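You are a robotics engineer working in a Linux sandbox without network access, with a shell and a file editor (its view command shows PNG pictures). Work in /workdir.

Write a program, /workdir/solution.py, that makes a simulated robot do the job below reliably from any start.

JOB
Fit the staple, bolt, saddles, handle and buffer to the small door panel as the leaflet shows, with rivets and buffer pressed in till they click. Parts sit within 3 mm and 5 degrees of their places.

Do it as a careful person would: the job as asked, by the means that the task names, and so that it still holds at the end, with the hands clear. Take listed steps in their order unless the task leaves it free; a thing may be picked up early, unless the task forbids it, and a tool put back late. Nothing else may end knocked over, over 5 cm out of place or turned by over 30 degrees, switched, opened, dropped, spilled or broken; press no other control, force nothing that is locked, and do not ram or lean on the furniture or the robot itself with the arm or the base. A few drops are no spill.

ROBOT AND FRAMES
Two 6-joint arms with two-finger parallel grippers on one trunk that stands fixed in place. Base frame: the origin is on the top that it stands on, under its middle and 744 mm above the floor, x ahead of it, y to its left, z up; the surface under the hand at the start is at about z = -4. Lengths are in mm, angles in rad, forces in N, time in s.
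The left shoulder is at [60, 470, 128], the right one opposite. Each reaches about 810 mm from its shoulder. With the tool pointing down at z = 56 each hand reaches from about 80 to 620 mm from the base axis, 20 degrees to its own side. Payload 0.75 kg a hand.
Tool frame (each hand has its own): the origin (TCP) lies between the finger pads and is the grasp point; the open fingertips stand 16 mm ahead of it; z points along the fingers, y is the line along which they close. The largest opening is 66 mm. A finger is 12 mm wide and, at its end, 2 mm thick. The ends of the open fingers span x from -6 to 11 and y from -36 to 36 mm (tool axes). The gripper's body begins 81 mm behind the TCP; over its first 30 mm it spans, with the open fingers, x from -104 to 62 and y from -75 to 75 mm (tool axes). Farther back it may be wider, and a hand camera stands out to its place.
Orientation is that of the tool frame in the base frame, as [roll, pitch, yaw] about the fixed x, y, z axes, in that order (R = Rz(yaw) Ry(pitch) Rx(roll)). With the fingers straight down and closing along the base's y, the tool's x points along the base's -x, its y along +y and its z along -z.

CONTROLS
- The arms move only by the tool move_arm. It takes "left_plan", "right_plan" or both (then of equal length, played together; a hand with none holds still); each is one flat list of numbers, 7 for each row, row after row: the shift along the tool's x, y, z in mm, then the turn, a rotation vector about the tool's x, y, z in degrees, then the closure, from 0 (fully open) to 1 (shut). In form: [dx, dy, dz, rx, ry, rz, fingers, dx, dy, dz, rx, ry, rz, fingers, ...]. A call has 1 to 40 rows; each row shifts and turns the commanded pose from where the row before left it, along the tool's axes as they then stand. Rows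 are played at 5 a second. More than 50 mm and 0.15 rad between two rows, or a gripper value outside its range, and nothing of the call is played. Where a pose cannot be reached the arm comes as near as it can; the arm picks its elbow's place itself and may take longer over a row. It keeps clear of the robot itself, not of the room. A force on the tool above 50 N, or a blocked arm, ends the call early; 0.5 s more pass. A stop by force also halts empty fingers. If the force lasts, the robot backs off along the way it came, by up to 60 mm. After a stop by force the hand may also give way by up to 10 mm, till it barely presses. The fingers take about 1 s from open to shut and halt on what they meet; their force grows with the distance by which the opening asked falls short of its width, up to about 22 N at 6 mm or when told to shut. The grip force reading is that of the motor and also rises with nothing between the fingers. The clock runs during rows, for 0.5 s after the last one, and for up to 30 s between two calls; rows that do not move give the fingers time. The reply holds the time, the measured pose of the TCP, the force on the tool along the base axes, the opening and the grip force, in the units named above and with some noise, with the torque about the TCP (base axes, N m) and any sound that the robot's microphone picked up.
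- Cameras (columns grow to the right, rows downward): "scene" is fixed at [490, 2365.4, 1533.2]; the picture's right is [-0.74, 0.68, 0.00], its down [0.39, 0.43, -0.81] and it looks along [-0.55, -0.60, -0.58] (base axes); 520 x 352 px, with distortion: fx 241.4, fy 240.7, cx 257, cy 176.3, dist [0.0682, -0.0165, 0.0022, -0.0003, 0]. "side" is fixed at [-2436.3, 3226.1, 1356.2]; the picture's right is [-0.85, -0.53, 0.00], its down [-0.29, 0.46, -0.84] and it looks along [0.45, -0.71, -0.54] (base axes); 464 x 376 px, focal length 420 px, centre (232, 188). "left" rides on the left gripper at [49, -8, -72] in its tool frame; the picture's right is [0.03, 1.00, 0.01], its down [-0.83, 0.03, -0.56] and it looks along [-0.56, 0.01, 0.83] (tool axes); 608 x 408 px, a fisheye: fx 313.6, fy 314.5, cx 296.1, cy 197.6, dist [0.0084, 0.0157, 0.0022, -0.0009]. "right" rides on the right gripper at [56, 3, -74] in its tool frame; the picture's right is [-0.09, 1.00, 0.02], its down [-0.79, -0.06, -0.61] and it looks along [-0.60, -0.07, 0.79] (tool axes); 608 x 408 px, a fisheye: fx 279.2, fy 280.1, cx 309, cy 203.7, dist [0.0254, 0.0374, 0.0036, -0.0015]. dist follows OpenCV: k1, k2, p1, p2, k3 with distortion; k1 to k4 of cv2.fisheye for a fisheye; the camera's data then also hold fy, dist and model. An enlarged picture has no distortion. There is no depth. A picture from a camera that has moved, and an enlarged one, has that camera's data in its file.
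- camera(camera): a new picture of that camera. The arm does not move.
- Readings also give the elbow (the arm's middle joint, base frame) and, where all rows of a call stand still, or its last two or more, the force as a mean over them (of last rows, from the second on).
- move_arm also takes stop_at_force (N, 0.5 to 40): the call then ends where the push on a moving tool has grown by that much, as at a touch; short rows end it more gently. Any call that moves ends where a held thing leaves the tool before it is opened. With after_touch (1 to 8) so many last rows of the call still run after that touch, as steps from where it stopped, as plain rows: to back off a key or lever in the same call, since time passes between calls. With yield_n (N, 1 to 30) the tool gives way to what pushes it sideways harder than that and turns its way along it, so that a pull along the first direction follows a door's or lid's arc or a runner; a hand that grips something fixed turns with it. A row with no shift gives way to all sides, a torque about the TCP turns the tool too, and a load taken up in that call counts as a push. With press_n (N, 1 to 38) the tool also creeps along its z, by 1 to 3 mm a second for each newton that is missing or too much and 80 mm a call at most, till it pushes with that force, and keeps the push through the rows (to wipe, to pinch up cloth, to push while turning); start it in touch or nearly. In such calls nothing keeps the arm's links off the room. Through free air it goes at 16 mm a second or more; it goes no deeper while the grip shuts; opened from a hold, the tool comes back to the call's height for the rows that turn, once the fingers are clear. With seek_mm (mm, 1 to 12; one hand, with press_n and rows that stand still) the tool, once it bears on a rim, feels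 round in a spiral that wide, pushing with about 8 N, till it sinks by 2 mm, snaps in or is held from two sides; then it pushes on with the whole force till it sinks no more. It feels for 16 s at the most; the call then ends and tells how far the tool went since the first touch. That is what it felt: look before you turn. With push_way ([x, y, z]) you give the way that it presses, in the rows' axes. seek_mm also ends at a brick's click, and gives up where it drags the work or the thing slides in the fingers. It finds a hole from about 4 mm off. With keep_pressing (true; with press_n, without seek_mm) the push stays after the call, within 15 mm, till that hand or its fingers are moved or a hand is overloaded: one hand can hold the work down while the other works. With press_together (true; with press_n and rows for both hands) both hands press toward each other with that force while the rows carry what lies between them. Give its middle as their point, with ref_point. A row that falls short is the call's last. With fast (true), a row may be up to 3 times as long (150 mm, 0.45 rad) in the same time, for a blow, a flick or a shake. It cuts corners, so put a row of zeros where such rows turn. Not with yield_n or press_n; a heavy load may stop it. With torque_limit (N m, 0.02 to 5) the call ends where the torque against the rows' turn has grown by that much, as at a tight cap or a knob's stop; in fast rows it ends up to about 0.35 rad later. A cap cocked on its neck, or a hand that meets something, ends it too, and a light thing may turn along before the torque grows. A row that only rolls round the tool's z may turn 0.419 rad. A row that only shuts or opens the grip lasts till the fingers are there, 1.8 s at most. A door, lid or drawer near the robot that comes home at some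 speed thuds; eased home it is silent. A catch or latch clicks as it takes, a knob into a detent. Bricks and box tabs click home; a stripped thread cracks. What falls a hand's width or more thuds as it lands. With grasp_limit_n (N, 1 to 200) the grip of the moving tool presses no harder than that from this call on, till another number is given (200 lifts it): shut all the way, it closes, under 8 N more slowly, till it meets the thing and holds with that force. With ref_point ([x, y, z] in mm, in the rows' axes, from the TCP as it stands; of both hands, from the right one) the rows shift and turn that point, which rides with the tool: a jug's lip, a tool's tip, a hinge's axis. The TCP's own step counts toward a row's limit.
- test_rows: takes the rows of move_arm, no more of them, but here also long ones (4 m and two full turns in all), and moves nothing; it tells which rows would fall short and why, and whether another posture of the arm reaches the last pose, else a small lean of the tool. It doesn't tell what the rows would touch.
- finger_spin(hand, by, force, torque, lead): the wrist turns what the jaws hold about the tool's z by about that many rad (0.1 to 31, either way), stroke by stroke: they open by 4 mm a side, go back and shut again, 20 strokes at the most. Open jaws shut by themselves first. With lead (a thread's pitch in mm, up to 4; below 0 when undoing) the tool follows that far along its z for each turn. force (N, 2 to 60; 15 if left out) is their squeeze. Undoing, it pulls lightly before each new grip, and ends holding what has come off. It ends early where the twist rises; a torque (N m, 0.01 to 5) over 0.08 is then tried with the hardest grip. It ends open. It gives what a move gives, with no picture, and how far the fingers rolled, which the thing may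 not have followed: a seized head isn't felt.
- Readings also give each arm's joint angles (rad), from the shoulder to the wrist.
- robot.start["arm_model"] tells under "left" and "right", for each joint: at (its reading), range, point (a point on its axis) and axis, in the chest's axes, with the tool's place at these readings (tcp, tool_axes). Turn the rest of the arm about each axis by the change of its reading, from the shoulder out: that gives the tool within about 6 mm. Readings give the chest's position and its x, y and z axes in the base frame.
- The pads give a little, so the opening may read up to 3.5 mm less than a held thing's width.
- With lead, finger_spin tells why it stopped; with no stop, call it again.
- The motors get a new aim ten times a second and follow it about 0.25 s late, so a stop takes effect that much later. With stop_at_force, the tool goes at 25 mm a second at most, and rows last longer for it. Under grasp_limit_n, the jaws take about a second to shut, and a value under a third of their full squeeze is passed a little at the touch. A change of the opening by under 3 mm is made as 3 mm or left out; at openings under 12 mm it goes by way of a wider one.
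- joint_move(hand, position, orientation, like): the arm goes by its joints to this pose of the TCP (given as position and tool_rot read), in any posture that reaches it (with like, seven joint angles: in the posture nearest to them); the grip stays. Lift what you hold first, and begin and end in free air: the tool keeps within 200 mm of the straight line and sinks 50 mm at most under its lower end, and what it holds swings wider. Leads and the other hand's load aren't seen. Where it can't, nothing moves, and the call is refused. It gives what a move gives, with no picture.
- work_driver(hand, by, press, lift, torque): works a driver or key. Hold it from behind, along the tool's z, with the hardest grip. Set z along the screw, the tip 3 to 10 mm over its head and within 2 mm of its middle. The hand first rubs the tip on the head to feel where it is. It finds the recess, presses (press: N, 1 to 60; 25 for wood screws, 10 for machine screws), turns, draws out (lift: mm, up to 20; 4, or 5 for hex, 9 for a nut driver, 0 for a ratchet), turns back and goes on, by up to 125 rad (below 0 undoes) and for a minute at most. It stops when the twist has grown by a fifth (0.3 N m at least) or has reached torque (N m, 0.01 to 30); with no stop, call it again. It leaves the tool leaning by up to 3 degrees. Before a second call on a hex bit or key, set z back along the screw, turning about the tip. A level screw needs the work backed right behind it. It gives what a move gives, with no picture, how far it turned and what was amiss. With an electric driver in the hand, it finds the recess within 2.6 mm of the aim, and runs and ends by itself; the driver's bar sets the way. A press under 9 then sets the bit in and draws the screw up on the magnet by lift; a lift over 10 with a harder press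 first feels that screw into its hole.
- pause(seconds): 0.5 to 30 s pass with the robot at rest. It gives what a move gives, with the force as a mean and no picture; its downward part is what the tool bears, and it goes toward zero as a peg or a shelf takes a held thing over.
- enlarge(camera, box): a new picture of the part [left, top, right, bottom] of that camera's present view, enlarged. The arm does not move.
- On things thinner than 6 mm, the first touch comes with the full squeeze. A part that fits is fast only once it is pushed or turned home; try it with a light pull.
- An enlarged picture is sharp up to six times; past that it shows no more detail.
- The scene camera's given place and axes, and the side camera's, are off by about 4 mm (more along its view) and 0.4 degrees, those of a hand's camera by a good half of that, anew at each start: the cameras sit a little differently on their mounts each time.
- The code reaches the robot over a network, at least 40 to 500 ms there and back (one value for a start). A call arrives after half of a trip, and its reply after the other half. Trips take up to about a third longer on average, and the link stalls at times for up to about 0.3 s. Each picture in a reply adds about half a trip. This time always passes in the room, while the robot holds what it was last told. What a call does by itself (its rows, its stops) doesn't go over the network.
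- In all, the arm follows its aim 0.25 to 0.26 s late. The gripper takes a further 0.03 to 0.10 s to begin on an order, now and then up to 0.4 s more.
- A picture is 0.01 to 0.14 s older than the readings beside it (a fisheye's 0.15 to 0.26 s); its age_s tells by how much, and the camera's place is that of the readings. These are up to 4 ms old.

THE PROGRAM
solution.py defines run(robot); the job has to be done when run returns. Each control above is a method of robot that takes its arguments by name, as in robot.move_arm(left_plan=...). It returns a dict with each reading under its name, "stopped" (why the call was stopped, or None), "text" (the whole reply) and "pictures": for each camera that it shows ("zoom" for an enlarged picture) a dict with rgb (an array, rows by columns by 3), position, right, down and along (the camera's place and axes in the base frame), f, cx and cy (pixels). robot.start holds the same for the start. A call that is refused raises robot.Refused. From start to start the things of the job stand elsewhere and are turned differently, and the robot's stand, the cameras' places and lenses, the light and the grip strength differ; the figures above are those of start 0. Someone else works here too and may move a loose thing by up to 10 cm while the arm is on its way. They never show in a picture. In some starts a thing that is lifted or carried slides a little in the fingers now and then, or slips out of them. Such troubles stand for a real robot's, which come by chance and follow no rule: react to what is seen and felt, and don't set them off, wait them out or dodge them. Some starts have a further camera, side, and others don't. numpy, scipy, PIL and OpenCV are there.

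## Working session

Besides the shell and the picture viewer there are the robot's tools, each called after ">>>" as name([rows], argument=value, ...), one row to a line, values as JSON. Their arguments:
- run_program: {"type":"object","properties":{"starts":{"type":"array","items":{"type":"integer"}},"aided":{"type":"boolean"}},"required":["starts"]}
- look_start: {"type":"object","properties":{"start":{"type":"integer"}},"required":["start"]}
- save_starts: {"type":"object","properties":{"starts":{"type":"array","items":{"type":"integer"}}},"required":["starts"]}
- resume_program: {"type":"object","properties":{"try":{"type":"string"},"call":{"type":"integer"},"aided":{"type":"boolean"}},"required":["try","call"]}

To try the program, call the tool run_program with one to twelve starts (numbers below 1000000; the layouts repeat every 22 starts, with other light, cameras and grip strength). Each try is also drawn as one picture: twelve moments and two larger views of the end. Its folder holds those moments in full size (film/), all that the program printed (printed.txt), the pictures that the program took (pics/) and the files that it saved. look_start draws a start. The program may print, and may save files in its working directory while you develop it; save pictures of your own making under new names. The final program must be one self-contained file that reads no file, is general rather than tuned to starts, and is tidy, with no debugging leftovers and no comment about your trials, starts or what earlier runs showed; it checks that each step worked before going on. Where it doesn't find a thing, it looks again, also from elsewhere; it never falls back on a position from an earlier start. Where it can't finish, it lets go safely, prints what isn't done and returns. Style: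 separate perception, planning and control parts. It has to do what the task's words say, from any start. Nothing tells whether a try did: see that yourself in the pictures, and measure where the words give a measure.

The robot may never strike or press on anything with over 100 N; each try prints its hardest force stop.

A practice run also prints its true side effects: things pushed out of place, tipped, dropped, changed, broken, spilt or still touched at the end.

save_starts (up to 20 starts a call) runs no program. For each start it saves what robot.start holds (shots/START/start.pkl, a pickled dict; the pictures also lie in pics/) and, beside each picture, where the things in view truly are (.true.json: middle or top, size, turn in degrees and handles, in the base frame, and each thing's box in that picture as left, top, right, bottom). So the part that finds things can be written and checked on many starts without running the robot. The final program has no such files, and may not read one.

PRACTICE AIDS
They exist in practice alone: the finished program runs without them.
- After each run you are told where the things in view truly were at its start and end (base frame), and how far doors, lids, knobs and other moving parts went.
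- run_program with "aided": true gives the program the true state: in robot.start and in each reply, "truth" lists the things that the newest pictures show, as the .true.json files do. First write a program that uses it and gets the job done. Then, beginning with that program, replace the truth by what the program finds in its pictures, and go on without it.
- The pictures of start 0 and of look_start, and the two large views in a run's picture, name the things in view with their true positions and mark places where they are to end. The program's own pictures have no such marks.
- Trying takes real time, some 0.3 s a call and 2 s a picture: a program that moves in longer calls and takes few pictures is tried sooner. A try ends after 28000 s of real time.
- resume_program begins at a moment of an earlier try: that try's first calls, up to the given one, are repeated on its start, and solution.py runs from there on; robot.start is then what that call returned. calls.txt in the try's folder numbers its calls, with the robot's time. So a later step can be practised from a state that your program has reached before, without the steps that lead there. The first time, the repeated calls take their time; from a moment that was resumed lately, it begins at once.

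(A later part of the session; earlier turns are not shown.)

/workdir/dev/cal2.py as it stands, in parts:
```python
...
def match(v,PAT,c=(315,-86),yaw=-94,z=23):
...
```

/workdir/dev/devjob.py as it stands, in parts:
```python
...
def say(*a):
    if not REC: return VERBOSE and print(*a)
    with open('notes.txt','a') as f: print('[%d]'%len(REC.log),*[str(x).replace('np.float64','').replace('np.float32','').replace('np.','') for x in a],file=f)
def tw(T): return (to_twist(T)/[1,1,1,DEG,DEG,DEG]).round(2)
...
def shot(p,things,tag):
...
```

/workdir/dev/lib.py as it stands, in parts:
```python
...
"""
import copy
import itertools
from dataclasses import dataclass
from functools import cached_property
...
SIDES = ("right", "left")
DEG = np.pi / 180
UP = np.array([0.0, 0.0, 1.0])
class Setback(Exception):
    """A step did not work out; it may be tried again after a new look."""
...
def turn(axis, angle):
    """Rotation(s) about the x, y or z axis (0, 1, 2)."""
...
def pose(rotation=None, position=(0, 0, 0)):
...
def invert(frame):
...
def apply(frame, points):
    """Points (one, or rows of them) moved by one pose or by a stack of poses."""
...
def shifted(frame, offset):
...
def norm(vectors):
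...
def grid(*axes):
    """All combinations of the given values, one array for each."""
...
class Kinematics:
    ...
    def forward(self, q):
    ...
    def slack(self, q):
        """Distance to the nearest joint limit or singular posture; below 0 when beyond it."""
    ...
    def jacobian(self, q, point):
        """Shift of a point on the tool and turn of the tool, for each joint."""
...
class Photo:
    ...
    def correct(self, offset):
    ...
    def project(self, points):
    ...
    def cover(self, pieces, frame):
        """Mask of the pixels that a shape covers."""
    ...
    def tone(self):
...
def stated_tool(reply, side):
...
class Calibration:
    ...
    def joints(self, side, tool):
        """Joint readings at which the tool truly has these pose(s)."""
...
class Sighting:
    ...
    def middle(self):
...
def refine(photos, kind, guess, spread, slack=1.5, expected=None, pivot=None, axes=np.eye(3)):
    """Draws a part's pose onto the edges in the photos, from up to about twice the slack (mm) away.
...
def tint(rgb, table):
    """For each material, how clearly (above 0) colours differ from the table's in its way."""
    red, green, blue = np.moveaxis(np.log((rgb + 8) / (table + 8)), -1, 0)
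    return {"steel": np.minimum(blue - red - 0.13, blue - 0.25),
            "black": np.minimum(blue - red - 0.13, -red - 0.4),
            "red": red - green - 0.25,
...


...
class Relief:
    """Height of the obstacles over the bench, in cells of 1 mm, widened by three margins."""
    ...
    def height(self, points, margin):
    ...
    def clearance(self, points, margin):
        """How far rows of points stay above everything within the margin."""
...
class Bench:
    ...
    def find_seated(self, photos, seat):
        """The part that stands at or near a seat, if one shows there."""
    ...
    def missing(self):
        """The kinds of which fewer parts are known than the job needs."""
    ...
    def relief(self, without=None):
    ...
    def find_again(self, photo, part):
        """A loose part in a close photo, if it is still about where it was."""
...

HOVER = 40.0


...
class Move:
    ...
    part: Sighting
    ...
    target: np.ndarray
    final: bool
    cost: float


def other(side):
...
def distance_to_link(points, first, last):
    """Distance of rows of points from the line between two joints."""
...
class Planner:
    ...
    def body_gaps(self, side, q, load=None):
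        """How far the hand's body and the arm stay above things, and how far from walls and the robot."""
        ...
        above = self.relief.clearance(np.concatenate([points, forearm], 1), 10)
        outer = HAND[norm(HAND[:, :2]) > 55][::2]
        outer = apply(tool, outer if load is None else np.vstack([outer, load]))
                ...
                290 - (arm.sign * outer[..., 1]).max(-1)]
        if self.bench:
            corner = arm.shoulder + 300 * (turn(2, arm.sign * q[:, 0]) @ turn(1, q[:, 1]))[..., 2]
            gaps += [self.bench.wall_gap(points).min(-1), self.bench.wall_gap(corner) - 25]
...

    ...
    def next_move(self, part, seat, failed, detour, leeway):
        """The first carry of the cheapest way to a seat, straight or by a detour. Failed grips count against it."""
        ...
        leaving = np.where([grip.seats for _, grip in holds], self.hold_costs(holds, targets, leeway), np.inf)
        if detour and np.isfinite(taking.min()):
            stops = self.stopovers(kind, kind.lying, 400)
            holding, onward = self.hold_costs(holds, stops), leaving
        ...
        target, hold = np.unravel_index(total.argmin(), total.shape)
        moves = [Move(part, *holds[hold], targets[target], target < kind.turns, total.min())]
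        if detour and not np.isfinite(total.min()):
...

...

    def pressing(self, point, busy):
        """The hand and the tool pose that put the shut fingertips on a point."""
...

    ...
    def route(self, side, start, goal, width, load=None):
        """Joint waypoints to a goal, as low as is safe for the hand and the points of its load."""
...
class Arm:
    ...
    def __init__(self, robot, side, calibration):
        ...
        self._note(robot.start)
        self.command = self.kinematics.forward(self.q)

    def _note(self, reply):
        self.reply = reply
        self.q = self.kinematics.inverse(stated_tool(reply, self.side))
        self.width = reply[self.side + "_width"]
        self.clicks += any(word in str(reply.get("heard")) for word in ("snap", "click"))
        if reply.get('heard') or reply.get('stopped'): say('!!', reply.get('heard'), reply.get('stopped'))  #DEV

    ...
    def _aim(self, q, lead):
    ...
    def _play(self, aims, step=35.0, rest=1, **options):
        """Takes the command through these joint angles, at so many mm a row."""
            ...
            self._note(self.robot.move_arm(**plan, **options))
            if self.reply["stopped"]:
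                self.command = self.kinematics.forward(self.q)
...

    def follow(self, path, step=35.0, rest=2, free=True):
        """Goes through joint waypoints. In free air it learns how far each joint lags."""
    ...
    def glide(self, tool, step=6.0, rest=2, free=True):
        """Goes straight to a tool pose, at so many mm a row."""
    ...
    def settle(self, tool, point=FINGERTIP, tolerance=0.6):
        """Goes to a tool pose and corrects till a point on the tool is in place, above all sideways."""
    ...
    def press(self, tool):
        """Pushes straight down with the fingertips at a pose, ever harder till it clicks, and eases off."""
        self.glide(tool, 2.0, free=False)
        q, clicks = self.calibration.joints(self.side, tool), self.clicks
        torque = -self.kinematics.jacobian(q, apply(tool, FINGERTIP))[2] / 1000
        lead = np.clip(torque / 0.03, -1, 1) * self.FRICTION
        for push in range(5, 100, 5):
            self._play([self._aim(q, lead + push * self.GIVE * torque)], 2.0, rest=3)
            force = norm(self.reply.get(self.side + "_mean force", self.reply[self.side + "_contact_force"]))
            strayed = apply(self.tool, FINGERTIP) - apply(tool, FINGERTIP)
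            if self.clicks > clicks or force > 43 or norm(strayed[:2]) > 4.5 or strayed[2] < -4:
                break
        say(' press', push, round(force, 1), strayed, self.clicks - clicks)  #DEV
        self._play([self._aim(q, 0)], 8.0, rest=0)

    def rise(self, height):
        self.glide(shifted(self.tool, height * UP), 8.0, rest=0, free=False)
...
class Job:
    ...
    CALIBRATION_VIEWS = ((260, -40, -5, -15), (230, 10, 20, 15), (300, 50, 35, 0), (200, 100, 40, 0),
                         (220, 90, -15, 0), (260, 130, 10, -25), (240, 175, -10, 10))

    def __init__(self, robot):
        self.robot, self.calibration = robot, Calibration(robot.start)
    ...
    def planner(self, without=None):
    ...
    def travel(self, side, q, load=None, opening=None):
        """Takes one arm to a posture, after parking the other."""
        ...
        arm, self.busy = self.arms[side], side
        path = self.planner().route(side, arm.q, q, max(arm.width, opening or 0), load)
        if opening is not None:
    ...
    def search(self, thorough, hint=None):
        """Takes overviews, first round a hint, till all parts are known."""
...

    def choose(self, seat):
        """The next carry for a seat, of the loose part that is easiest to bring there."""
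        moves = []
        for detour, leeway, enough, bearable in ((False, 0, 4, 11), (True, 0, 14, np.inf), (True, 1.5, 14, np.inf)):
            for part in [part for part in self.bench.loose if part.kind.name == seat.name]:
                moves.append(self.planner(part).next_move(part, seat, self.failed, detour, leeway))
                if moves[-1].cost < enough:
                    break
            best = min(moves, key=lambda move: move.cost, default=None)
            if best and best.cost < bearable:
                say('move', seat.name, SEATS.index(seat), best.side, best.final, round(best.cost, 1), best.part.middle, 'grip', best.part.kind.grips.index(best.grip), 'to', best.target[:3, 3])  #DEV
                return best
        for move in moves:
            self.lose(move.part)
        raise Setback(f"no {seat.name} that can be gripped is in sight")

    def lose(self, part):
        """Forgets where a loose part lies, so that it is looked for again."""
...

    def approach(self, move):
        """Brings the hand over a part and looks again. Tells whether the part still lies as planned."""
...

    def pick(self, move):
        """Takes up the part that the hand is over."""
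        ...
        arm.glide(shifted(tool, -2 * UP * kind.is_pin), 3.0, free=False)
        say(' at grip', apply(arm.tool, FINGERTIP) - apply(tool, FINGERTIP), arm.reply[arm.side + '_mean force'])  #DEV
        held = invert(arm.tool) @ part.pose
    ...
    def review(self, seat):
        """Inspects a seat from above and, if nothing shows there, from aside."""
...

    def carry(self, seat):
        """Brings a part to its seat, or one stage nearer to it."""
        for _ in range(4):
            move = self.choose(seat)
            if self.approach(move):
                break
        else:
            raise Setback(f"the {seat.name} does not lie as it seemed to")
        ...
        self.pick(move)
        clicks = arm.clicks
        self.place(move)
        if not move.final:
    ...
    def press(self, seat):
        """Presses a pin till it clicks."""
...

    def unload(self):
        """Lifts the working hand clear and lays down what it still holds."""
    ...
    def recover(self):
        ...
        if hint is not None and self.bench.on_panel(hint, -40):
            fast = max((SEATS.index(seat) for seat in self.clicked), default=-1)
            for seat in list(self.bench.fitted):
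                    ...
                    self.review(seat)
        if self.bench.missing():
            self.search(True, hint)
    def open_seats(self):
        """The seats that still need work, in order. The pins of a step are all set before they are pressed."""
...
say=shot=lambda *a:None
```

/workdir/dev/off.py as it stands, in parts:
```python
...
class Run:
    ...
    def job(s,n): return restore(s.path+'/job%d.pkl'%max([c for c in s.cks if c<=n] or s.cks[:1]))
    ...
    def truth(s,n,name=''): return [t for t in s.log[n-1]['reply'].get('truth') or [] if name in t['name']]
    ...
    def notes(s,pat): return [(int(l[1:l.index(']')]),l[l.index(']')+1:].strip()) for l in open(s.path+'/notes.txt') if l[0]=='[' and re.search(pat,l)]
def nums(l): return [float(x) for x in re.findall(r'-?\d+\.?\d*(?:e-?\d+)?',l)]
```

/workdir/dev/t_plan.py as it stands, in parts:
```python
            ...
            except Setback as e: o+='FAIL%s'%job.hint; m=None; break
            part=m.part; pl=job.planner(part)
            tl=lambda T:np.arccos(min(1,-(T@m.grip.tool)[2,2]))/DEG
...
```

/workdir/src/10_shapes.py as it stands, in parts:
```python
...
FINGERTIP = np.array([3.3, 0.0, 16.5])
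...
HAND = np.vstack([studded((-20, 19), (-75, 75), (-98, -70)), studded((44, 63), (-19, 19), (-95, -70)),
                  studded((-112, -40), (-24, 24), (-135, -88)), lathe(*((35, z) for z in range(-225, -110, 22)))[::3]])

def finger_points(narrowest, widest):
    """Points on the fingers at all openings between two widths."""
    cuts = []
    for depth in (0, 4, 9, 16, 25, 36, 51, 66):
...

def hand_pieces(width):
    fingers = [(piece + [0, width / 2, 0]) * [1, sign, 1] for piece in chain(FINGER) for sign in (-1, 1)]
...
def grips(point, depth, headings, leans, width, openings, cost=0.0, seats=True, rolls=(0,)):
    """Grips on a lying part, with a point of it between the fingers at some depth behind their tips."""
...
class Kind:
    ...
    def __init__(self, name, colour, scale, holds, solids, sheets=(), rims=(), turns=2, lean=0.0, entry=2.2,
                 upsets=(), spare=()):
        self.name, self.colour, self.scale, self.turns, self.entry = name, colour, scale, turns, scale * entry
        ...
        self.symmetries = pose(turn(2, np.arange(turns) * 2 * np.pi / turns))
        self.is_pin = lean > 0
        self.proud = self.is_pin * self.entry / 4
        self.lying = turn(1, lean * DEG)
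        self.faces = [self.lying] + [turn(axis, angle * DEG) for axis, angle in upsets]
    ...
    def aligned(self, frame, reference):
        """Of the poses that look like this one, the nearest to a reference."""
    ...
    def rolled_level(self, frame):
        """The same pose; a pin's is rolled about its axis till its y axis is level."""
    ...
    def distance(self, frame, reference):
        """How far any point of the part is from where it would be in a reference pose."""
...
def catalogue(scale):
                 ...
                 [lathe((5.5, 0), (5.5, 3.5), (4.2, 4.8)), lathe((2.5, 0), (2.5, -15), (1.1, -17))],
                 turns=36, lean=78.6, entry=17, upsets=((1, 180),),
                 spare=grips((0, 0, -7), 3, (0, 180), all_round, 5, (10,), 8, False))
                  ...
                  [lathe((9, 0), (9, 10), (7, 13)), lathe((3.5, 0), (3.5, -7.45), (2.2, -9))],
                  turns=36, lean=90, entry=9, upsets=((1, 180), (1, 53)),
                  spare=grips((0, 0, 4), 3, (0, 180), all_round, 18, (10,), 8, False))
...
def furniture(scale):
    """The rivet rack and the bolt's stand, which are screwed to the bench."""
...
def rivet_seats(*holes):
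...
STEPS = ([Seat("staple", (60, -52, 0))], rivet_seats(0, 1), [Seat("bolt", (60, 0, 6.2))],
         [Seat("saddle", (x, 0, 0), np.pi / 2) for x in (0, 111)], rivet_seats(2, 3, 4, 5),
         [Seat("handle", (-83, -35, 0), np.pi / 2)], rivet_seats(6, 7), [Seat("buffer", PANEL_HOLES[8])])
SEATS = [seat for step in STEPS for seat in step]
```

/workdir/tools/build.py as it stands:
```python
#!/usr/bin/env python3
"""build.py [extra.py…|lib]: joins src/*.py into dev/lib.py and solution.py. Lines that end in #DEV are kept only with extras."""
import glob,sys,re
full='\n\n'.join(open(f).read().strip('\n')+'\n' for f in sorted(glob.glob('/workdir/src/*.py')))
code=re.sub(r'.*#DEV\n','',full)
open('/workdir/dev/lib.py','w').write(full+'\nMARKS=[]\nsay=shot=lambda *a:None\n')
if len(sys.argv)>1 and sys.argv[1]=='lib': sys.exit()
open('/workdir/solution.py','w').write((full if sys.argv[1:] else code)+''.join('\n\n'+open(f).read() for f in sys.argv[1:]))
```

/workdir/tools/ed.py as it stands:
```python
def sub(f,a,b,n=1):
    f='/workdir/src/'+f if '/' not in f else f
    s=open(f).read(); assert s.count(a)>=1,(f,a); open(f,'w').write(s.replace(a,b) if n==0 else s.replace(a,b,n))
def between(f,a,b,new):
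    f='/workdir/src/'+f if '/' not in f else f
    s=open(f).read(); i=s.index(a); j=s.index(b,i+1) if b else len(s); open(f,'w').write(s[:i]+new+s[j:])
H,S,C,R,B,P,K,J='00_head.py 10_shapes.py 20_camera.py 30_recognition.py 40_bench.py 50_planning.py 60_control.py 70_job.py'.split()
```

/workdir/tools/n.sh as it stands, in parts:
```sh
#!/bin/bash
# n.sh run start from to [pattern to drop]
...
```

```bash
cd /workdir && cat > /tmp/a.py <<'E'
import sys; sys.path.insert(0,'/workdir/dev')
from off import *
for k in range(12):
    R=Run(24,k); T={}
    for e in R.log:
        for t in e['reply'].get('truth') or []:
            if not re.search('rivet|saddle|bolt|handle|staple|buffer|panel',t['name']): T[t['name']]=[t[x] for x in t if x not in('name','box')][:2]
    print(k,round(R.cal.scale,3),T)
for k in (5,7,9):
    R=Run(24,k); print(k,R.notes('no bolt'))
E
OMP_NUM_THREADS=1 python3 /tmp/a.py | cut -c1-420; tools/n.sh 024 7 228 300
```

```text
0 0.957 {'door leaflet': [[617.0, -23.0, 139.0], [453.0, 208.0, 286.0]], 'hinge carton': [[297.0, 674.0, 4.0], [92.0, 52.0, 16.0]]}
1 0.98 {'door leaflet': [[624.0, 38.0, 127.0], [417.0, 191.0, 264.0]], 'hinge carton': [[151.0, 757.0, 3.0], [90.0, 51.0, 16.0]]}
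2 0.937 {'hinge carton': [[174.0, 723.0, 1.0], [82.0, 46.0, 18.0]], 'door leaflet': [[581.0, 22.0, 133.0], [446.0, 205.0, 282.0]]}
3 0.93 {'hinge carton': [[273.0, 738.0, 16.0], [81.0, 46.0, 18.0]], 'door leaflet': [[590.0, 8.0, 132.0], [438.0, 201.0, 276.0]]}
4 0.944 {'hinge carton': [[206.0, 775.0, -1.0], [84.0, 48.0, 17.0]], 'door leaflet': [[645.0, 33.0, 130.0], [440.0, 202.0, 278.0]]}
5 0.939 {'hinge carton': [[226.0, 730.0, 6.0], [86.0, 49.0, 17.0]], 'door leaflet': [[640.0, -9.0, 135.0], [435.0, 199.0, 275.0]]}
6 0.98 {'hinge carton': [[163.0, 742.0, -2.0], [84.0, 48.0, 16.0]], 'door leaflet': [[531.0, 5.0, 124.0], [425.0, 195.0, 268.0]]}
7 0.933 {'hinge carton': [[180.0, 727.0, 4.0], [87.0, 49.0, 18.0]], 'door leaflet': [[632.0, -109.0, 121.0], [400.0, 183.0, 252.0]]}
8 1.057 {'hinge carton': [[162.0, 754.0, 7.0], [85.0, 48.0, 16.0]], 'door leaflet': [[632.0, 52.0, 141.0], [448.0, 206.0, 283.0]]}
9 0.972 {'hinge carton': [[251.0, 730.0, 5.0], [89.0, 50.0, 17.0]], 'door leaflet': [[545.0, -59.0, 138.0], [447.0, 205.0, 282.0]]}
10 0.979 {'door leaflet': [[549.0, 103.0, 118.0], [404.0, 185.0, 255.0]], 'hinge carton': [[107.0, 774.0, -1.0], [85.0, 48.0, 17.0]]}
11 0.96 {'hinge carton': [[344.0, 723.0, 2.0], [91.0, 51.0, 16.0]], 'door leaflet': [[650.0, -46.0, 134.0], [443.0, 203.0, 280.0]]}
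5 [(217, 'SETBACK no bolt that can be gripped is in sight')]
7 [(162, 'SETBACK no bolt that can be gripped is in sight'), (171, 'SETBACK no bolt that can be gripped is in sight'), (178, 'SETBACK no bolt that can be gripped is in sight'), (185, 'SETBACK no bolt that can be gripped is in sight')]
9 [(170, 'SETBACK no bolt that can be gripped is in sight')]
[229] overview 0 right ['bolt']
[230] suspect bolt [95.65 -76.53 -1.52] 0.73 ('bolt', (0.65), (1.0), False_)
[231] suspect bolt [28.28 -61.13 1.87] 0.54 ('bolt', (0.53), (0.82), False_)
[232] suspect bolt [237.69 -41.52 45.25] 0.35 None
[236] examined bolt [95.9 -76.39 1.51] tilt 4 gap -0.7 0.74 0.99
[236] move bolt 3 right True 0.8 [95.88 -76.41 2.25] grip 24 to [344.37 -71.09 28.12]
[238] pick moved [-0.18 0.08 -0.16] 0.7 0.79 1.0 0.74
[241] at grip [-0.03 -0.1 0.1] [-0.18, -0.41, 1.17]
[242] shut 27.5 28.0 [-0.25 -0.33 -0.41]
[246] held [0.04 -0.14 0.98 2.59 0.08 -0.04] 0.53 27.5
[250] down [1.03 1.46 0.59] -2 19.6 [0.09, -0.27, 5.71]
[254] seated bolt [-1.68 1.45 1.21 0. -0.26 0.07] 2.84 0.55 0.8
[254] move saddle 4 right True 2.5 [172.23 -294.46 0.87] grip 6 to [340.22 -15.28 22.34]
[256] pick moved [-0.23 0.39 0.47] 0.8 0.73 0.87 0.83
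[259] at grip [-0.28 0.3 0.07] [-0.17, 0.41, 1.66]
[260] shut 13.3 14.4 [0.15 0.12 0.07]
[264] held [-0.03 0.33 0.05 -0.57 -0.06 -0.05] 0.49 13.3
[268] down [0.07 -0.21 0.44] -2 7.5 [-1.16, -2.0, 4.29]
[272] seated saddle [0.79 -0.17 0.57 0.13 -0.28 1.07] 1.27 0.49 0.74
[272] move saddle 5 right True 2.3 [540.41 -367.47 1.15] grip 2 to [347.9 -118.52 22.34]
[274] pick moved [-0.32 0.08 -0.09] 0.7 0.78 1.0 0.73
[282] at grip [-1.7 2.62 -0.86] [-0.08, 0.16, 2.38]
[283] shut 13.3 14.4 [-1.4 2.62 -0.86]
[287] held [0.07 -0.26 0.17 0.12 -0.42 -0.31] 0.64 13.3
[293] down [-0.13 -0.1 0.62] -2 7.5 [-0.14, -0.16, 6.82]
[297] seated saddle [0.86 0.34 0.7 0.14 -0.2 -0.19] 1.24 0.48 0.73
[297] move rivet 6 right True 4.4 [186.36 -173.94 -1.72] grip 4 to [361.61 -13.69 28.17]
[299] pick moved [-0.7 0.14 0.31] 0.8 0.69 1.0 0.63
```

```bash
cd /workdir && cat > /tmp/a.py <<'E'
import sys; sys.path.insert(0,'/workdir/dev')
from off import *
ims=[]
for k,n in ((5,216),(7,161),(7,200),(9,169)):
    R=Run(24,k); job=R.job(n); B=job.bench; part=[p for p in B.loose if p.kind.name=='bolt']
    if not part: continue
    part=part[0]; pl=job.planner(part); st=list(B.furniture.values())[1]
    print(k,n,tw(part.pose),'in stand',tw(invert(st.pose)@part.pose),R.truth(n,'hasp')[:1], B.level)
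    rows=[]
    for side in SIDES:
        for gi,g in enumerate(part.kind.grips):
            T=(part.pose@g.tool)[None]; arm=job.calibration.arms[side]
            q,over=job.calibration.joints(side,np.array([T,shifted(T,40*UP)])); sl=min(arm.slack(q)[0],arm.slack(over)[0])
            ab,be=pl.body_gaps(side,q); tips=apply(T,g.fingers); c=pl.relief.clearance(tips,1)[0]
            if sl>0: rows.append((round(float(c),1),side[0],gi,round(sl,2),round(float(ab[0])),round(float(be[0]))))
    print('  ',sorted(rows,reverse=True)[:6])
E
OMP_NUM_THREADS=1 python3 /tmp/a.py | sed 's/np.float64//g; s/  */ /g' | cut -c1-420; grep "move bolt" runs/024_start[579]/notes.txt | sed 's/  */ /g'; ls runs/024_start7/v01[6-9]*exam0* runs/024_start5/v02[12]*exam0* runs/024_start9/v017*exam0*
```

```text
5 216 [ 442.84 268.05 2.91 1.09 7.04 -166.49] in stand [ 23.06 33.03 4.51 -3.16 4.18 -78.86] [{'name': 'heavy hasp bolt', 'centre': [427.0, 297.0, 10.0], 'size': [188.0, 82.0, 12.0], 'yaw': -167.0, 'tilt': 3, 'foot_top_z': [2.0, 18.0]}] -3.996624280251318
 [(-0.4, 'l', 117, (0.02), 2, 44), (-0.4, 'l', 116, (0.03), 12, 20), (-1.6, 'l', 118, (0.22), 30, 61), (-1.6, 'l', 115, (0.23), 40, 37), (-2.7, 'l', 119, (0.42), 51, 63), (-2.7, 'l', 114, (0.43), 64, 50)]
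7 161 [382.74 276.95 4.61 0.72 4.03 118.12] in stand [ 17.5 8.2 8.11 2.41 -4.15 -156.15] [{'name': 'heavy hasp bolt', 'centre': [412.0, 294.0, 3.0], 'size': [186.0, 81.0, 12.0], 'yaw': 118.0, 'tilt': 4, 'foot_top_z': [-5.0, 12.0]}] -5.64390557141585
 [(-2.8, 'l', 27, (0.64), 73, 64), (-2.8, 'l', 9, (0.63), 73, 64), (-3.1, 'l', 29, (0.52), 69, 64), (-3.1, 'l', 7, (0.51), 71, 64), (-3.2, 'l', 63, (0.65), 72, 64), (-3.2, 'l', 45, (0.64), 73, 64)]
7 200 [382.99 277.18 4.74 1.17 3.95 118.02] in stand [ 17.29 8.47 8.23 1.97 -4.44 -156.24] [{'name': 'heavy hasp bolt', 'centre': [116.0, -4.0, 47.0], 'size': [186.0, 81.0, 12.0], 'yaw': 46.0, 'tilt': 2, 'foot_top_z': [38.0, 57.0]}] -5.64390557141585
 [(-2.6, 'l', 27, (0.65), 73, 64), (-2.6, 'l', 9, (0.64), 74, 64), (-2.9, 'l', 29, (0.53), 70, 64), (-2.9, 'l', 7, (0.52), 72, 64), (-3.0, 'l', 63, (0.66), 73, 64), (-3.0, 'l', 45, (0.65), 73, 64)]
9 169 [376.63 338.43 3.01 -2.47 0.89 -0.58] in stand [-70.55 5.92 7.24 -2.51 -1.49 95.34] [{'name': 'heavy hasp bolt', 'centre': [380.0, 296.0, 6.0], 'size': [195.0, 85.0, 12.0], 'yaw': -1.0, 'tilt': 3, 'foot_top_z': [-5.0, 17.0]}] -3.4091791399708242
 [(-2.6, 'l', 121, (0.18), 74, 64), (-2.6, 'l', 112, (0.52), 77, 64), (-3.2, 'l', 120, (0.3), 75, 64), (-3.2, 'l', 113, (0.31), 73, 64), (-3.4, 'l', 122, (0.11), 66, 63), (-3.4, 'l', 111, (0.72), 69, 64)]
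runs/024_start5/notes.txt:[214] move bolt 3 left True 10.8 [429.87 300.95 5.62] grip 116 to [367.04 -72.83 30. ]
runs/024_start5/notes.txt:[225] move bolt 3 left True 7.6 [429.89 301.41 5.29] grip 115 to [367.04 -72.83 30. ]
runs/024_start5/notes.txt:[227] move bolt 3 left False 7.0 [427.13 301.59 7.39] grip 8 to [127.37 -13.9 1.92]
runs/024_start5/notes.txt:[240] move bolt 3 right True 0.8 [160. 0. 1.87] grip 26 to [367.04 -72.83 30. ]
runs/024_start7/notes.txt:[192] move bolt 3 left False 7.4 [411.4 297.9 2.6] grip 27 to [91.84 21.17 0.23]
runs/024_start7/notes.txt:[205] move bolt 3 right True 0.8 [120. 0. 0.19] grip 26 to [344.37 -71.09 28.12]
runs/024_start7/notes.txt:[225] move bolt 3 right True 0.8 [121.05 0.79 0.35] grip 8 to [344.37 -71.09 28.12]
runs/024_start7/notes.txt:[236] move bolt 3 right True 0.8 [ 95.88 -76.41 2.25] grip 24 to [344.37 -71.09 28.12]
runs/024_start9/notes.txt:[167] move bolt 3 left True 7.4 [381.43 302.04 4.46] grip 121 to [271.78 -85.85 31.79]
runs/024_start9/notes.txt:[178] move bolt 3 left True 6.6 [380.85 301.41 5.83] grip 113 to [271.78 -85.85 31.79]
runs/024_start5/v0225_exam0.jpg
runs/024_start7/v0171_exam0.jpg
runs/024_start7/v0178_exam0.jpg
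runs/024_start7/v0185_exam0.jpg
runs/024_start7/v0192_exam0.jpg
runs/024_start9/v0178_exam0.jpg
```

```bash
cd /workdir && python3 tools/mont.py /tmp/m.jpg 3 -s 0.75 runs/024_start5/v0225_exam0.jpg runs/024_start7/v0192_exam0.jpg runs/024_start9/v0178_exam0.jpg; tools/n.sh 024 7 192 204; tools/n.sh 024 9 178 200
```

```text
[192] examined bolt [411.41 297.91 3.] tilt 3 gap 0.4 0.68 0.93
[192] move bolt 3 left False 7.4 [411.4 297.9 2.6] grip 27 to [91.84 21.17 0.23]
[194] pick moved [-0.07 0.05 0.16] 0.9 0.76 0.96 0.68
[197] at grip [-0.32 0.2 0.6] [0.27, -0.48, 0.85]
[198] shut 27.5 28.0 [-1.12 0.78 -0.67]
[201] held [-0.44 -0.35 1.57 -0.86 0.73 0.62] 0.75 27.5
[178] examined bolt [380.85 301.41 5.95] tilt 3 gap 0.1 0.69 0.84
[178] move bolt 3 left True 6.6 [380.85 301.41 5.83] grip 113 to [271.78 -85.85 31.79]
[180] pick moved [0.38 0.39 0.09] 1.1 0.76 0.9 0.69
[183] at grip [0.23 0.2 1.03] [-3.48, 0.05, 12.4]
[184] shut 9.0 9.7 [0.46 -3.73 1.61]
[188] held [0.83 0.31 -0.32 0.45 -0.96 -0.4] 0.38 9.0
[198] down [1.11 1.06 -1.98] -2 20.4 [-1.39, 3.7, 2.83]
```

View /tmp/m.jpg

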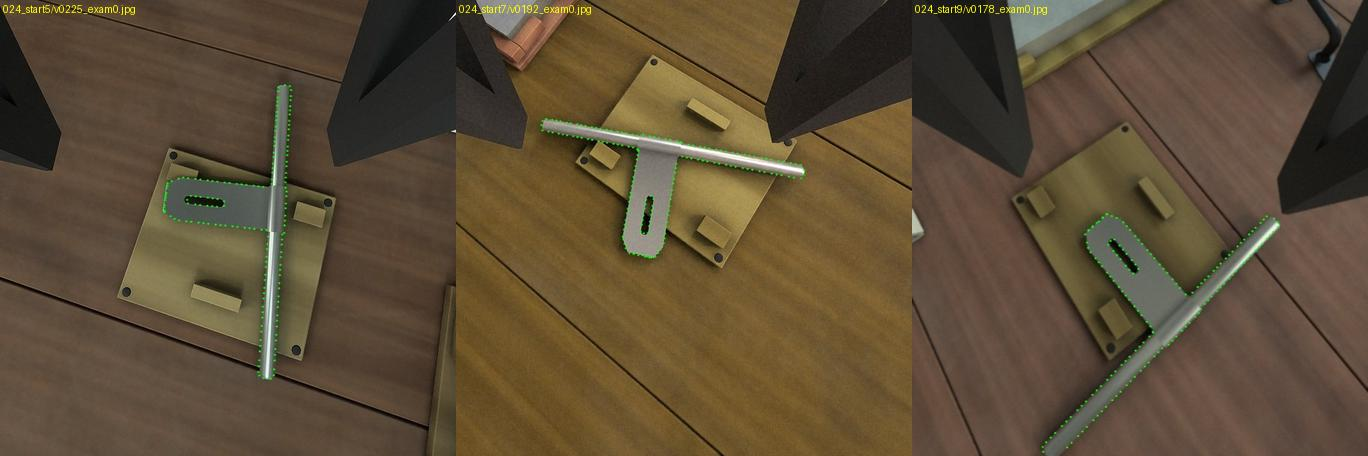

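```bash
cd /workdir && cat > /tmp/e.py <<'E'
import sys; sys.path.insert(0,'/workdir/tools')
from ed import *
# control
sub(K,'''        self.command = self.kinematics.forward(self.q)

    def _note''','''        self.command, self.command_known = self.kinematics.forward(self.q), False

    def _note''')
between(K,'''            if self.reply["stopped"]:''','''    def follow''','''            if self.reply["stopped"] or "out of reach" in self.reply["text"]:
                self.command, self.command_known = self.kinematics.forward(self._aim(self.q, 0)), False
                raise Setback(f"the {self.side} arm {self.reply['stopped'] or 'fell short'}")

    def reset(self, q):
        """Goes to a posture in free air from any posture, which also renews the command."""
        command = self.kinematics.forward(self._aim(q, 0))
        self._note(self.robot.joint_move(
            hand=self.side, position=command[:3, 3].tolist(), like=np.insert(q, 2, 0).tolist(),
            orientation=Rotation.from_matrix(command[:3, :3]).as_euler("xyz").tolist()))
        self.command, self.command_known = command, True

''')
between(K,'''        self.glide(tool, 2.0, free=False)
        q, clicks''','''    def rise''','''        q, clicks = self.calibration.joints(self.side, tool), self.clicks
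        torque = -self.kinematics.jacobian(q, apply(tool, FINGERTIP))[2] / 1000
        lead = np.clip(torque / 0.03, -1, 1) * self.FRICTION
        self.glide(tool, 2.0, free=False)
        for push in range(5, 100, 5):
            strayed = apply(self.tool, FINGERTIP) - apply(tool, FINGERTIP)
            if self.clicks > clicks or self.force > 43 or norm(strayed[:2]) > 4.5 or strayed[2] < -4:
                break
            self._play([self._aim(q, lead + push * self.GIVE * torque)], 2.0, rest=3)
        say(' press', push - 5, round(self.force, 1), strayed, self.clicks - clicks)  #DEV
        self._play([self._aim(q, 0)], 8.0, rest=0)

''')
sub(K,'''        self.width = reply[self.side + "_width"]
''','''        self.width = reply[self.side + "_width"]
        self.force = norm(reply.get(self.side + "_mean force", reply[self.side + "_contact_force"]))
''')
sub(J,"arm.reply[arm.side + '_mean force']","arm.reply.get(arm.side + '_mean force')",0)
sub(H,"import copy\nimport itertools\n","import contextlib\nimport copy\nimport itertools\n")
sub(J,'''        path = self.planner().route(''','''        if not arm.command_known:
            with contextlib.suppress(self.robot.Refused):
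                arm.reset(arm.q)
        path = self.planner().route(''')
# body model
sub(P,'''        if self.bench:
            corner''','''        stated = apply(arm.forward(q), HAND_CORNERS)
        gaps += [distance_to_link(stated, 0 * UP, 55 * UP) - 56,
                 distance_to_link(stated[:, abs(HAND_CORNERS[:, 1]) > 70], arm.shoulder - 128 * UP, arm.shoulder + 42 * UP) - 118]
        if self.bench:
            corner''')
sub(S,'''def hand_pieces(width):''','''HAND_CORNERS = np.vstack([HAND[norm(HAND[:, :2]) > 55], finger_points(30, 30)[::3]])


def hand_pieces(width):''')
E
python3 /tmp/e.py && python3 tools/build.py lib && cat > /tmp/a.py <<'E'
import sys; sys.path.insert(0,'/workdir/dev')
from off import *
ev=[];ok=[]
for k in range(12):
    R=Run(24,k)
    for n,e in enumerate(R.log,1):
        for side in SIDES:
            if side+'_plan' in e['args'] and side+'_position' in e['reply']:
                T=stated_tool(e['reply'],side); arm=R.cal.arms[side]
                P=apply(T,lib.HAND); F=apply(T,finger_points(30,30)); rail=abs(lib.HAND[:,1])>70; cam=lib.HAND[:,0]<-39
                d=lambda X:round(float(lib.distance_to_link(X,0*UP,55*UP)))
                s=lambda X:round(float(lib.distance_to_link(X,arm.shoulder-128*UP,arm.shoulder+42*UP)))
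                (ev if 'out of reach' in e['reply']['text'] else ok).append((d(P[rail]),d(P[cam]),d(P),d(F),s(P[rail]),s(P[cam]),s(F),k,n))
for e in ev: print(e)
for c in (0,1,2,3,4,5,6): print(c,[(o[c],)+o[-2:] for o in sorted(ok,key=lambda o:o[c])[:40:5]])
E
OMP_NUM_THREADS=1 python3 /tmp/a.py
```

```text
(67, 43, 43, 76, 380, 458, 384, 0, 113)
(344, 406, 313, 315, 105, 154, 140, 2, 301)
(344, 406, 313, 315, 106, 155, 140, 2, 309)
(41, 86, 41, 78, 283, 342, 317, 6, 100)
(44, 73, 44, 42, 411, 486, 421, 6, 687)
(292, 337, 292, 319, 106, 109, 118, 7, 485)
(377, 311, 311, 381, 110, 189, 123, 10, 420)
(50, 103, 50, 60, 468, 531, 447, 10, 602)
(50, 103, 50, 60, 468, 531, 447, 10, 603)
(50, 103, 50, 60, 468, 531, 447, 10, 605)
(49, 103, 49, 61, 469, 532, 449, 10, 607)
0 [(40, 6, 98), (46, 6, 678), (50, 10, 601), (51, 10, 599), (54, 10, 598), (57, 11, 322), (62, 7, 210), (68, 3, 119)]
1 [(43, 0, 111), (52, 8, 609), (57, 8, 608), (61, 5, 239), (67, 8, 603), (73, 6, 686), (80, 4, 234), (84, 6, 98)]
2 [(40, 6, 98), (46, 0, 109), (49, 6, 681), (50, 10, 606), (52, 4, 418), (54, 7, 204), (55, 7, 212), (57, 8, 608)]
3 [(42, 6, 686), (55, 6, 683), (58, 10, 591), (60, 7, 212), (60, 10, 606), (66, 7, 209), (69, 7, 200), (76, 0, 112)]
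4 [(101, 7, 495), (103, 10, 430), (104, 10, 431), (105, 7, 490), (105, 10, 428), (106, 2, 307), (108, 10, 424), (118, 9, 207)]
5 [(95, 7, 496), (99, 7, 492), (107, 7, 487), (121, 5, 339), (122, 5, 143), (123, 5, 146), (124, 5, 336), (135, 1, 329)]
6 [(106, 11, 523), (111, 7, 493), (114, 7, 491), (115, 10, 431), (117, 10, 426), (120, 2, 220), (122, 2, 222), (122, 8, 143)]
```

```bash
cd /workdir && cat > /tmp/e.py <<'E'
import sys; sys.path.insert(0,'/workdir/tools')
from ed import *
between(P,'''        outer = HAND[norm(HAND[:, :2]) > 55][::2]''','''        if self.bench:
            corner''','''        outer = apply(tool, HAND_ENDS[::2] if load is None else np.vstack([HAND_ENDS[::2], load]))
        stated = arm.forward(q)
        gaps = [distance_to_link(outer, elbow, wrist) - 36, distance_to_link(outer, arm.shoulder, elbow) - 60,
                distance_to_link(apply(stated, np.vstack([HAND_ENDS, finger_points(30, 30)[::3]])), 0 * UP, 55 * UP) - 54,
                distance_to_link(apply(stated, RAIL_ENDS), arm.shoulder - 128 * UP, arm.shoulder + 42 * UP) - 114,
                290 - (arm.sign * outer[..., 1]).max(-1)]
''')
sub(S,'''HAND_CORNERS = np.vstack([HAND[norm(HAND[:, :2]) > 55], finger_points(30, 30)[::3]])


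''','')
sub(S,'''

def finger_points(''','''HAND_ENDS, RAIL_ENDS = HAND[norm(HAND[:, :2]) > 55], HAND[abs(HAND[:, 1]) > 70]


def finger_points(''')
# pins stand prouder; each plate is riveted by itself
sub(S,"upsets=(), spare=()):","proud=0.0, upsets=(), spare=()):")
sub(S,'''        self.is_pin = lean > 0
        self.proud = self.is_pin * self.entry / 4
''','''        self.is_pin, self.proud = lean > 0, proud
''')
sub(S,"entry=17, upsets","entry=17, proud=5.3, upsets")
sub(S,"entry=9, upsets","entry=9, proud=2.2, upsets")
sub(S,"rivet_seats(2, 3, 4, 5),","rivet_seats(2, 3), rivet_seats(4, 5),")
# laying only helps if some grip can seat the part
sub(P,'''        if detour and np.isfinite(taking.min()):
''','''        detour = detour and np.isfinite(taking.min() + leaving.min())
        if detour:
''')
sub(P,'''    def pressing(self''','''    def raking(self, part):
        """The hand, the tool pose and the stroke with which shut fingertips drag a part out of a corner."""
        points = apply(part.pose, part.kind.points)
        top = points[points[:, 2] > points[:, 2].max() - 1].mean(0)
        heading, tilt, flip, lean = (DEG * angle for angle in grid(np.arange(0, 360, 15), (0, 20), (0, 180), (-20, 0, 20)))
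        ways = turn(2, heading)[..., 1]
        rotations = turn(2, heading) @ turn(0, -tilt) @ turn(2, flip) @ turn(1, np.pi - lean)
        tools = pose(rotations, top - 2 * ways - UP - rotations @ FINGERTIP)
        trail = points[::3] + ways[:, None, None] * [[[5]], [[12]], [[20]]]
        crowding = sum((self.relief.height(trail, margin) > part.middle[2]).mean((1, 2)) for margin in Relief.MARGINS)
        costs = np.array([60 * crowding + sum(self.costs(side, shifted(tools, way * ways), finger_points(0, 1), 1.0)
                                              for way in (0, STROKE)) + 2 * abs(lean) for side in SIDES])
        if not np.isfinite(costs.min()):
            raise Setback(f"the {part.kind.name} is out of reach")
        side, best = np.unravel_index(costs.argmin(), costs.shape)
        return SIDES[side], tools[best], STROKE * ways[best]

    def pressing(self''')
sub(P,"HOVER = 40.0\n","HOVER = 40.0    # height from which the hand looks before it goes down\nSTROKE = 22.0   # how far a part is raked\n")
sub(P,'''    final: bool
    cost: float
''','''    final: bool
    cost: float
    leeway: float = 0.0
''')
sub(P,"target < kind.turns, total.min())]","target < kind.turns, total.min(), leeway)]")
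between(J,'''    def choose(self''','''    def lose(self''','''    def choose(self, seat):
        """The next carry for a seat, of the loose part that is easiest to bring there; at no finite cost if there is none."""
        parts, moves = [part for part in self.bench.loose if part.kind.name == seat.name], []
        if not parts:
            raise Setback(f"no {seat.name} is in sight")
        for detour, leeway, enough, bearable in self.PLANNING_PASSES:
            for part in parts:
                moves.append(self.planner(part).next_move(part, seat, self.failed, detour, leeway))
                if moves[-1].cost < enough:
                    break
            best = min(moves, key=lambda move: move.cost)
            if best.cost < bearable:
                break
        say('move', seat.name, SEATS.index(seat), best.side, best.final, round(best.cost, 1), best.part.middle, 'grip', best.part.kind.grips.index(best.grip), 'to', best.target[:3, 3], 'leeway', leeway)  #DEV
        return best

''')
sub(J,'''    def __init__(self, robot):''','''    # Whether detours are allowed, the leeway on clearances (mm), a cost that is good enough and one that is bearable.
    PLANNING_PASSES = ((False, 0, 4, 11), (True, 0, 14, np.inf), (True, 1.5, 14, np.inf), (True, 3, 14, np.inf))

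    def __init__(self, robot):''')
sub(J,'''(240, 175, -10, 10))

    # Whether''','''(240, 175, -10, 10))
    # Whether''')
between(J,'''    def approach(self''','''    def pick(self''','''    def hover(self, side, tool, opening, part):
        """Brings the hand over a part and looks at it again. Gives how far it lies from where it seemed to."""
        kind, over = part.kind, self.calibration.joints(side, shifted(tool, HOVER * UP))
        photo = self.travel(side, over, opening=opening).photo(part.middle, kind.radius + 20)
        seen = self.bench.find_again(photo, part)
        shot(photo, [seen], 'pick')  #DEV
        if not seen:
            self.lose(part)
            raise Setback(f"the {kind.name} is no longer where it was")
        say(' pick moved', seen.middle - part.middle, round(kind.distance(seen.pose, part.pose), 1), round(seen.support, 2), round(seen.shown, 2), round(part.support, 2))  #DEV
        before, part.pose = part.pose, kind.rolled_level(kind.aligned(seen.pose, part.pose))
        return kind.distance(part.pose, before)

    def approach(self, move):
        """Brings the hand over a part. Tells whether the planned grip still suits it."""
        part, grip = move.part, move.grip
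        off = self.hover(move.side, part.pose @ grip.tool, grip.opening, part)
        cost = self.planner(part).costs(move.side, (part.pose @ grip.tool)[None], grip.fingers, move.leeway + 1.5)[0]
        return off < (8 if np.isfinite(cost) else 1)

    def rake(self, part):
        """Drags a part that cannot be gripped into the open, and looks for it there."""
        self.lose(part)
        side, tool, stroke = self.planner().raking(part)
        before = part.pose
        if self.hover(side, tool, 0, part) < 6:
            arm, tool = self.arms[side], part.pose @ invert(before) @ tool
            arm.glide(shifted(tool, 18 * UP))
            arm.settle(shifted(tool, 8 * UP))
            arm.glide(shifted(tool, -0.5 * UP), 2.0, free=False)
            say(' rake from', apply(arm.tool, FINGERTIP) - apply(tool, FINGERTIP), stroke, arm.force)  #DEV
            arm.glide(shifted(tool, stroke - UP), 2.5, free=False)
            say(' rake to', apply(arm.tool, FINGERTIP) - apply(tool, FINGERTIP), arm.force)  #DEV
            arm.rise(HOVER)
        self.search(True, self.hint)

''')
sub(J,'''            move = self.choose(seat)
            if self.approach''','''            move = self.choose(seat)
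            if not np.isfinite(move.cost):
                return self.rake(move.part)
            if self.approach''')
between(J,'''        clicks = arm.clicks
        tool = shifted(tool, self.bench.drift''','''    def unload''','''        photo, clicks, self.hint = arm.photo(top, 60), arm.clicks, top
        drift = self.bench.drift(photo, top)
        photo.correct(-drift)
        if not self.bench.find_seated([photo], seat) and seat not in self.reviewed:
            raise Setback(f"the {seat.name} does not show in its hole")
        self.reviewed.clear()
        tool = shifted(tool, drift)
        arm.glide(shifted(tool, 14 * UP))
        arm.settle(shifted(tool, 7 * UP), tolerance=1.0)
        try:
            arm.press(tool)
        finally:
            if arm.clicks > clicks:
                self.clicked.add(seat)
        arm.rise(HOVER)
        if seat not in self.clicked:
            raise Setback(f"the {seat.name} did not click")

''')
E
python3 /tmp/e.py; cat > /tmp/a.py <<'E'
import sys; sys.path.insert(0,'/workdir/dev')
from off import *
R=Run(24,5); print(R.notes('')[[n for n,_ in R.notes('')].index(262)-2:][:4])
p=R[262]; job=R.job(261); B=job.bench; part=min(B.loose,key=lambda s:norm(p.project(s.middle)-p.centre))
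seen=refine([p],part.kind,part.pose,(20,20,.3,.015,.015,.5),1.5); cover=p.cover(seen.kind.pieces,seen.pose); inner=p.tone[(cover>0)&(p.hidden==0)]
print(part.kind.name,seen.support,np.percentile(np.log((inner+8)/(B.wood[p.side]+8)),[30,55,80],axis=0),B.wood)
E
python3 tools/build.py lib; OMP_NUM_THREADS=1 python3 /tmp/a.py
```

```text
[(260, 'checkpoint  wall 475'), (260, 'move saddle 4 right True 0.9 [  84.05 -105.58    2.6 ] grip 6 to [364.81 -16.53  24.17]'), (262, 'SETBACK the saddle is no longer where it was'), (262, 'checkpoint upset wall 479')]Traceback (most recent call last):
  File "/tmp/a.py", line 6, in <module>
    print(part.kind.name,seen.support,np.percentile(np.log((inner+8)/(B.wood[p.side]+8)),[30,55,80],axis=0),B.wood)
                                      ~~~~~~~~~~~~~^^^^^^^^^^^^^^^^^^^^^^^^^^^^^^^^^^^^^^^^^^^^^^^^^^^^^^^^
    return _quantile_unchecked(
        a, q, axis, out, overwrite_input, method, keepdims, weights)
    return _ureduce(a,
                    func=_quantile_ureduce_func,
    ...<5 lines>...
                    overwrite_input=overwrite_input,
                    method=method)
    r = func(a, **kwargs)
    result = _quantile(arr,
                       quantiles=q,
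    ...<2 lines>...
                       out=out,
                       weights=wgt)
    slices_having_nans = np.isnan(arr[-1, ...])
                                  ~~~^^^^^^^^^
IndexError: index -1 is out of bounds for axis 0 with size 0
```

```bash
cd /workdir && cat > /tmp/a.py <<'E'
import sys; sys.path.insert(0,'/workdir/dev')
from off import *
out=[]
for k in range(12):
    R=Run(24,k); N=R.notes('')
    for i,(n,l) in enumerate(N):
        if re.match('move (saddle|staple|bolt|handle)',l) and re.match('pick|SETBACK the \w+ is no longer',N[i+1][1]):
            m=N[i+1][0]; p=R[m]; B=R.job(n).bench; mid=np.array(nums(l)[2:5]); parts=[s for s in B.loose if norm(s.middle-mid)<3]
            if not parts: continue
            part=parts[0]; seen=refine([p],part.kind,part.pose,(20,20,.3,.015,.015,.5),2.5); cover=p.cover(seen.kind.pieces,seen.pose); inner=p.tone[(cover>0)&(p.hidden==0)]
            L=np.log((inner+8)/(B.wood[p.side]+8))
            out.append((part.kind.name,round(np.percentile(L[:,2],55),2),round(np.percentile(L[:,2]-L[:,0],55),2),round(np.percentile(L[:,0],45),2),round(seen.support,2),k,m))
st=[o for o in out if o[0]!='handle']
print(sorted(st,key=lambda o:o[1])[:6]); print(sorted(st,key=lambda o:o[2])[:4]); print([o[1:] for o in out if o[0]=='handle'])
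E
OMP_NUM_THREADS=1 python3 /tmp/a.py 2>&1 | sed 's/np.float..//g; s/(\([-0-9.]*\))/\1/g'
```

```text
/tmp/a.py:7: SyntaxWarning: invalid escape sequence '\w'
  if re.match('move (saddle|staple|bolt|handle)',l) and re.match('pick|SETBACK the \w+ is no longer',N[i+1][1]):
[('bolt', -0.2, -0.1, -0.11, 0.11, 7, 227), ('saddle', -0.15, -0.04, -0.11, 0.07, 10, 260), ('staple', 0.02, 0.01, 0.01, 0.05, 3, 89), ('saddle', 0.03, -0.1, 0.11, 0.06, 6, 382), ('staple', 0.21, 0.38, -0.17, 0.86, 0, 91), ('saddle', 0.21, 0.39, -0.2, 0.75, 5, 262)]
[('saddle', 0.03, -0.1, 0.11, 0.06, 6, 382), ('bolt', -0.2, -0.1, -0.11, 0.11, 7, 227), ('saddle', -0.15, -0.04, -0.11, 0.07, 10, 260), ('staple', 0.02, 0.01, 0.01, 0.05, 3, 89)]
[(-0.41, 0.46, -0.88, 0.7, 1, 541), (-0.18, 0.55, -0.74, 0.79, 3, 420), (-0.06, 0.72, -0.78, 0.75, 4, 383), (-0.31, 0.53, -0.85, 0.84, 5, 489), (-0.31, 0.52, -0.84, 0.81, 5, 501), (-0.0, 0.81, -0.81, 0.8, 6, 639), (-0.06, 0.76, -0.82, 0.69, 7, 463), (-0.26, 0.64, -0.9, 0.75, 8, 568), (-0.3, 0.42, -0.74, 0.68, 9, 500), (-0.11, 0.55, -0.69, 0.74, 10, 421), (-0.29, 0.55, -0.84, 0.73, 10, 475), (-0.23, 0.57, -0.82, 0.78, 10, 493), (-0.11, 0.54, -0.66, 0.76, 10, 515), (-0.35, 0.58, -0.95, 0.83, 10, 550)]
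```

```bash
cd /workdir && cat > /tmp/e.py <<'E'
import sys; sys.path.insert(0,'/workdir/tools')
from ed import *
sub(R,"blue - 0.25)","blue - 0.1)")
between(J,'''        photo, clicks, self.hint = arm.photo(top, 60)''','''        arm.glide(shifted(tool, 14 * UP))''','''        clicks, self.hint = arm.clicks, top
        tool = shifted(tool, self.bench.drift(arm.photo(top, 60), top))
''')
sub(J,'''            raise Setback(f"the {seat.name} did not click")
''','''            raise Setback(f"the {seat.name} did not click")
        if not any(seat in self.bench.fitted for seat in self.open_seats()):
            self.check_seats()
''')
between(J,'''            fast = max(''','''        if self.bench.missing():''','''            self.check_seats()
''')
sub(J,'''    def carry(self''','''    def check_seats(self):
        """Looks again at the parts that nothing holds in their seats, the topmost first."""
        fitted = self.bench.fitted
        for index, seat in reversed(list(enumerate(SEATS))):
            gaps = [norm(np.subtract(later.position, seat.position)) for later in SEATS[index + 1:] if later in fitted]
            if seat in fitted and seat not in self.clicked and min(gaps, default=np.inf) > fitted[seat].kind.radius:
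                self.review(seat)

    def carry(self''')
sub('/workdir/dev/t_plan.py','''            part=m.part;''','''            if not np.isfinite(m.cost):
                s,T,w=job.planner(m.part).raking(m.part); o+='RAKE%s %s %s'%(s[0],tw(T),w); part=m.part; break
            o+='L'*(m.leeway>0)
            part=m.part;''')
E
python3 /tmp/e.py; python3 tools/build.py lib; (OMP_NUM_THREADS=1 python3 dev/t_plan.py 0 1 2 3 4 5 > /tmp/p1 2>&1 & OMP_NUM_THREADS=1 python3 dev/t_plan.py 6 7 8 9 10 11 > /tmp/p2 2>&1; wait); cat /tmp/p1 /tmp/p2 | sed -E 's/\([0-9]+,[0-9]+\)//g; s/riv://g'
```

```text
0 [] sta:r1 l4 r3 bol:l10 sad:r1 sad:r1 r3 r3 r3 r9>r3 han:l1 r15>r4 Traceback (most recent call last):
  File "/workdir/dev/t_plan.py", line 21, in <module>
    s,T,w=job.planner(m.part).raking(m.part); o+='RAKE%s %s %s'%(s[0],tw(T),w); part=m.part; break
                                                                      ^^
NameError: name 'tw' is not defined. Did you mean: 't0'?
6 [] sta:r1 r4 r4 bol:l2. sad:r1 sad:r1 r3. r3 r2 r3 han:l1 r10>l4 r8>r2 buf:r8>r3 8s
7 [] sta:r1 r3 r3 bol:Ll8>r1 sad:r1 sad:r1 r4 r3 r3 r9>r3 han:l1 r9>l3 r8>r2 buf:r10>r3 13s
8 [] sta:r2 r3 r4 bol:l2 sad:r1 sad:r1 r4 r4 r4 r5 han:l1 r9>l3 r4 buf:r8>r3 7s
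9 [] sta:r1 r3 r4 bol:Ll8 sad:r2 sad:r1 r8>r2. r8>r3 r8>r2 r13>r3 han:l1 r10>r4. r17>r2 buf:r3 16s
10 [] sta:r1 r3 r3 bol:l1 sad:r1 sad:r1 r4 r3 r4 r9>r3 Traceback (most recent call last):
  File "/workdir/dev/t_plan.py", line 21, in <module>
    s,T,w=job.planner(m.part).raking(m.part); o+='RAKE%s %s %s'%(s[0],tw(T),w); part=m.part; break
                                                                      ^^
NameError: name 'tw' is not defined. Did you mean: 't0'?
```

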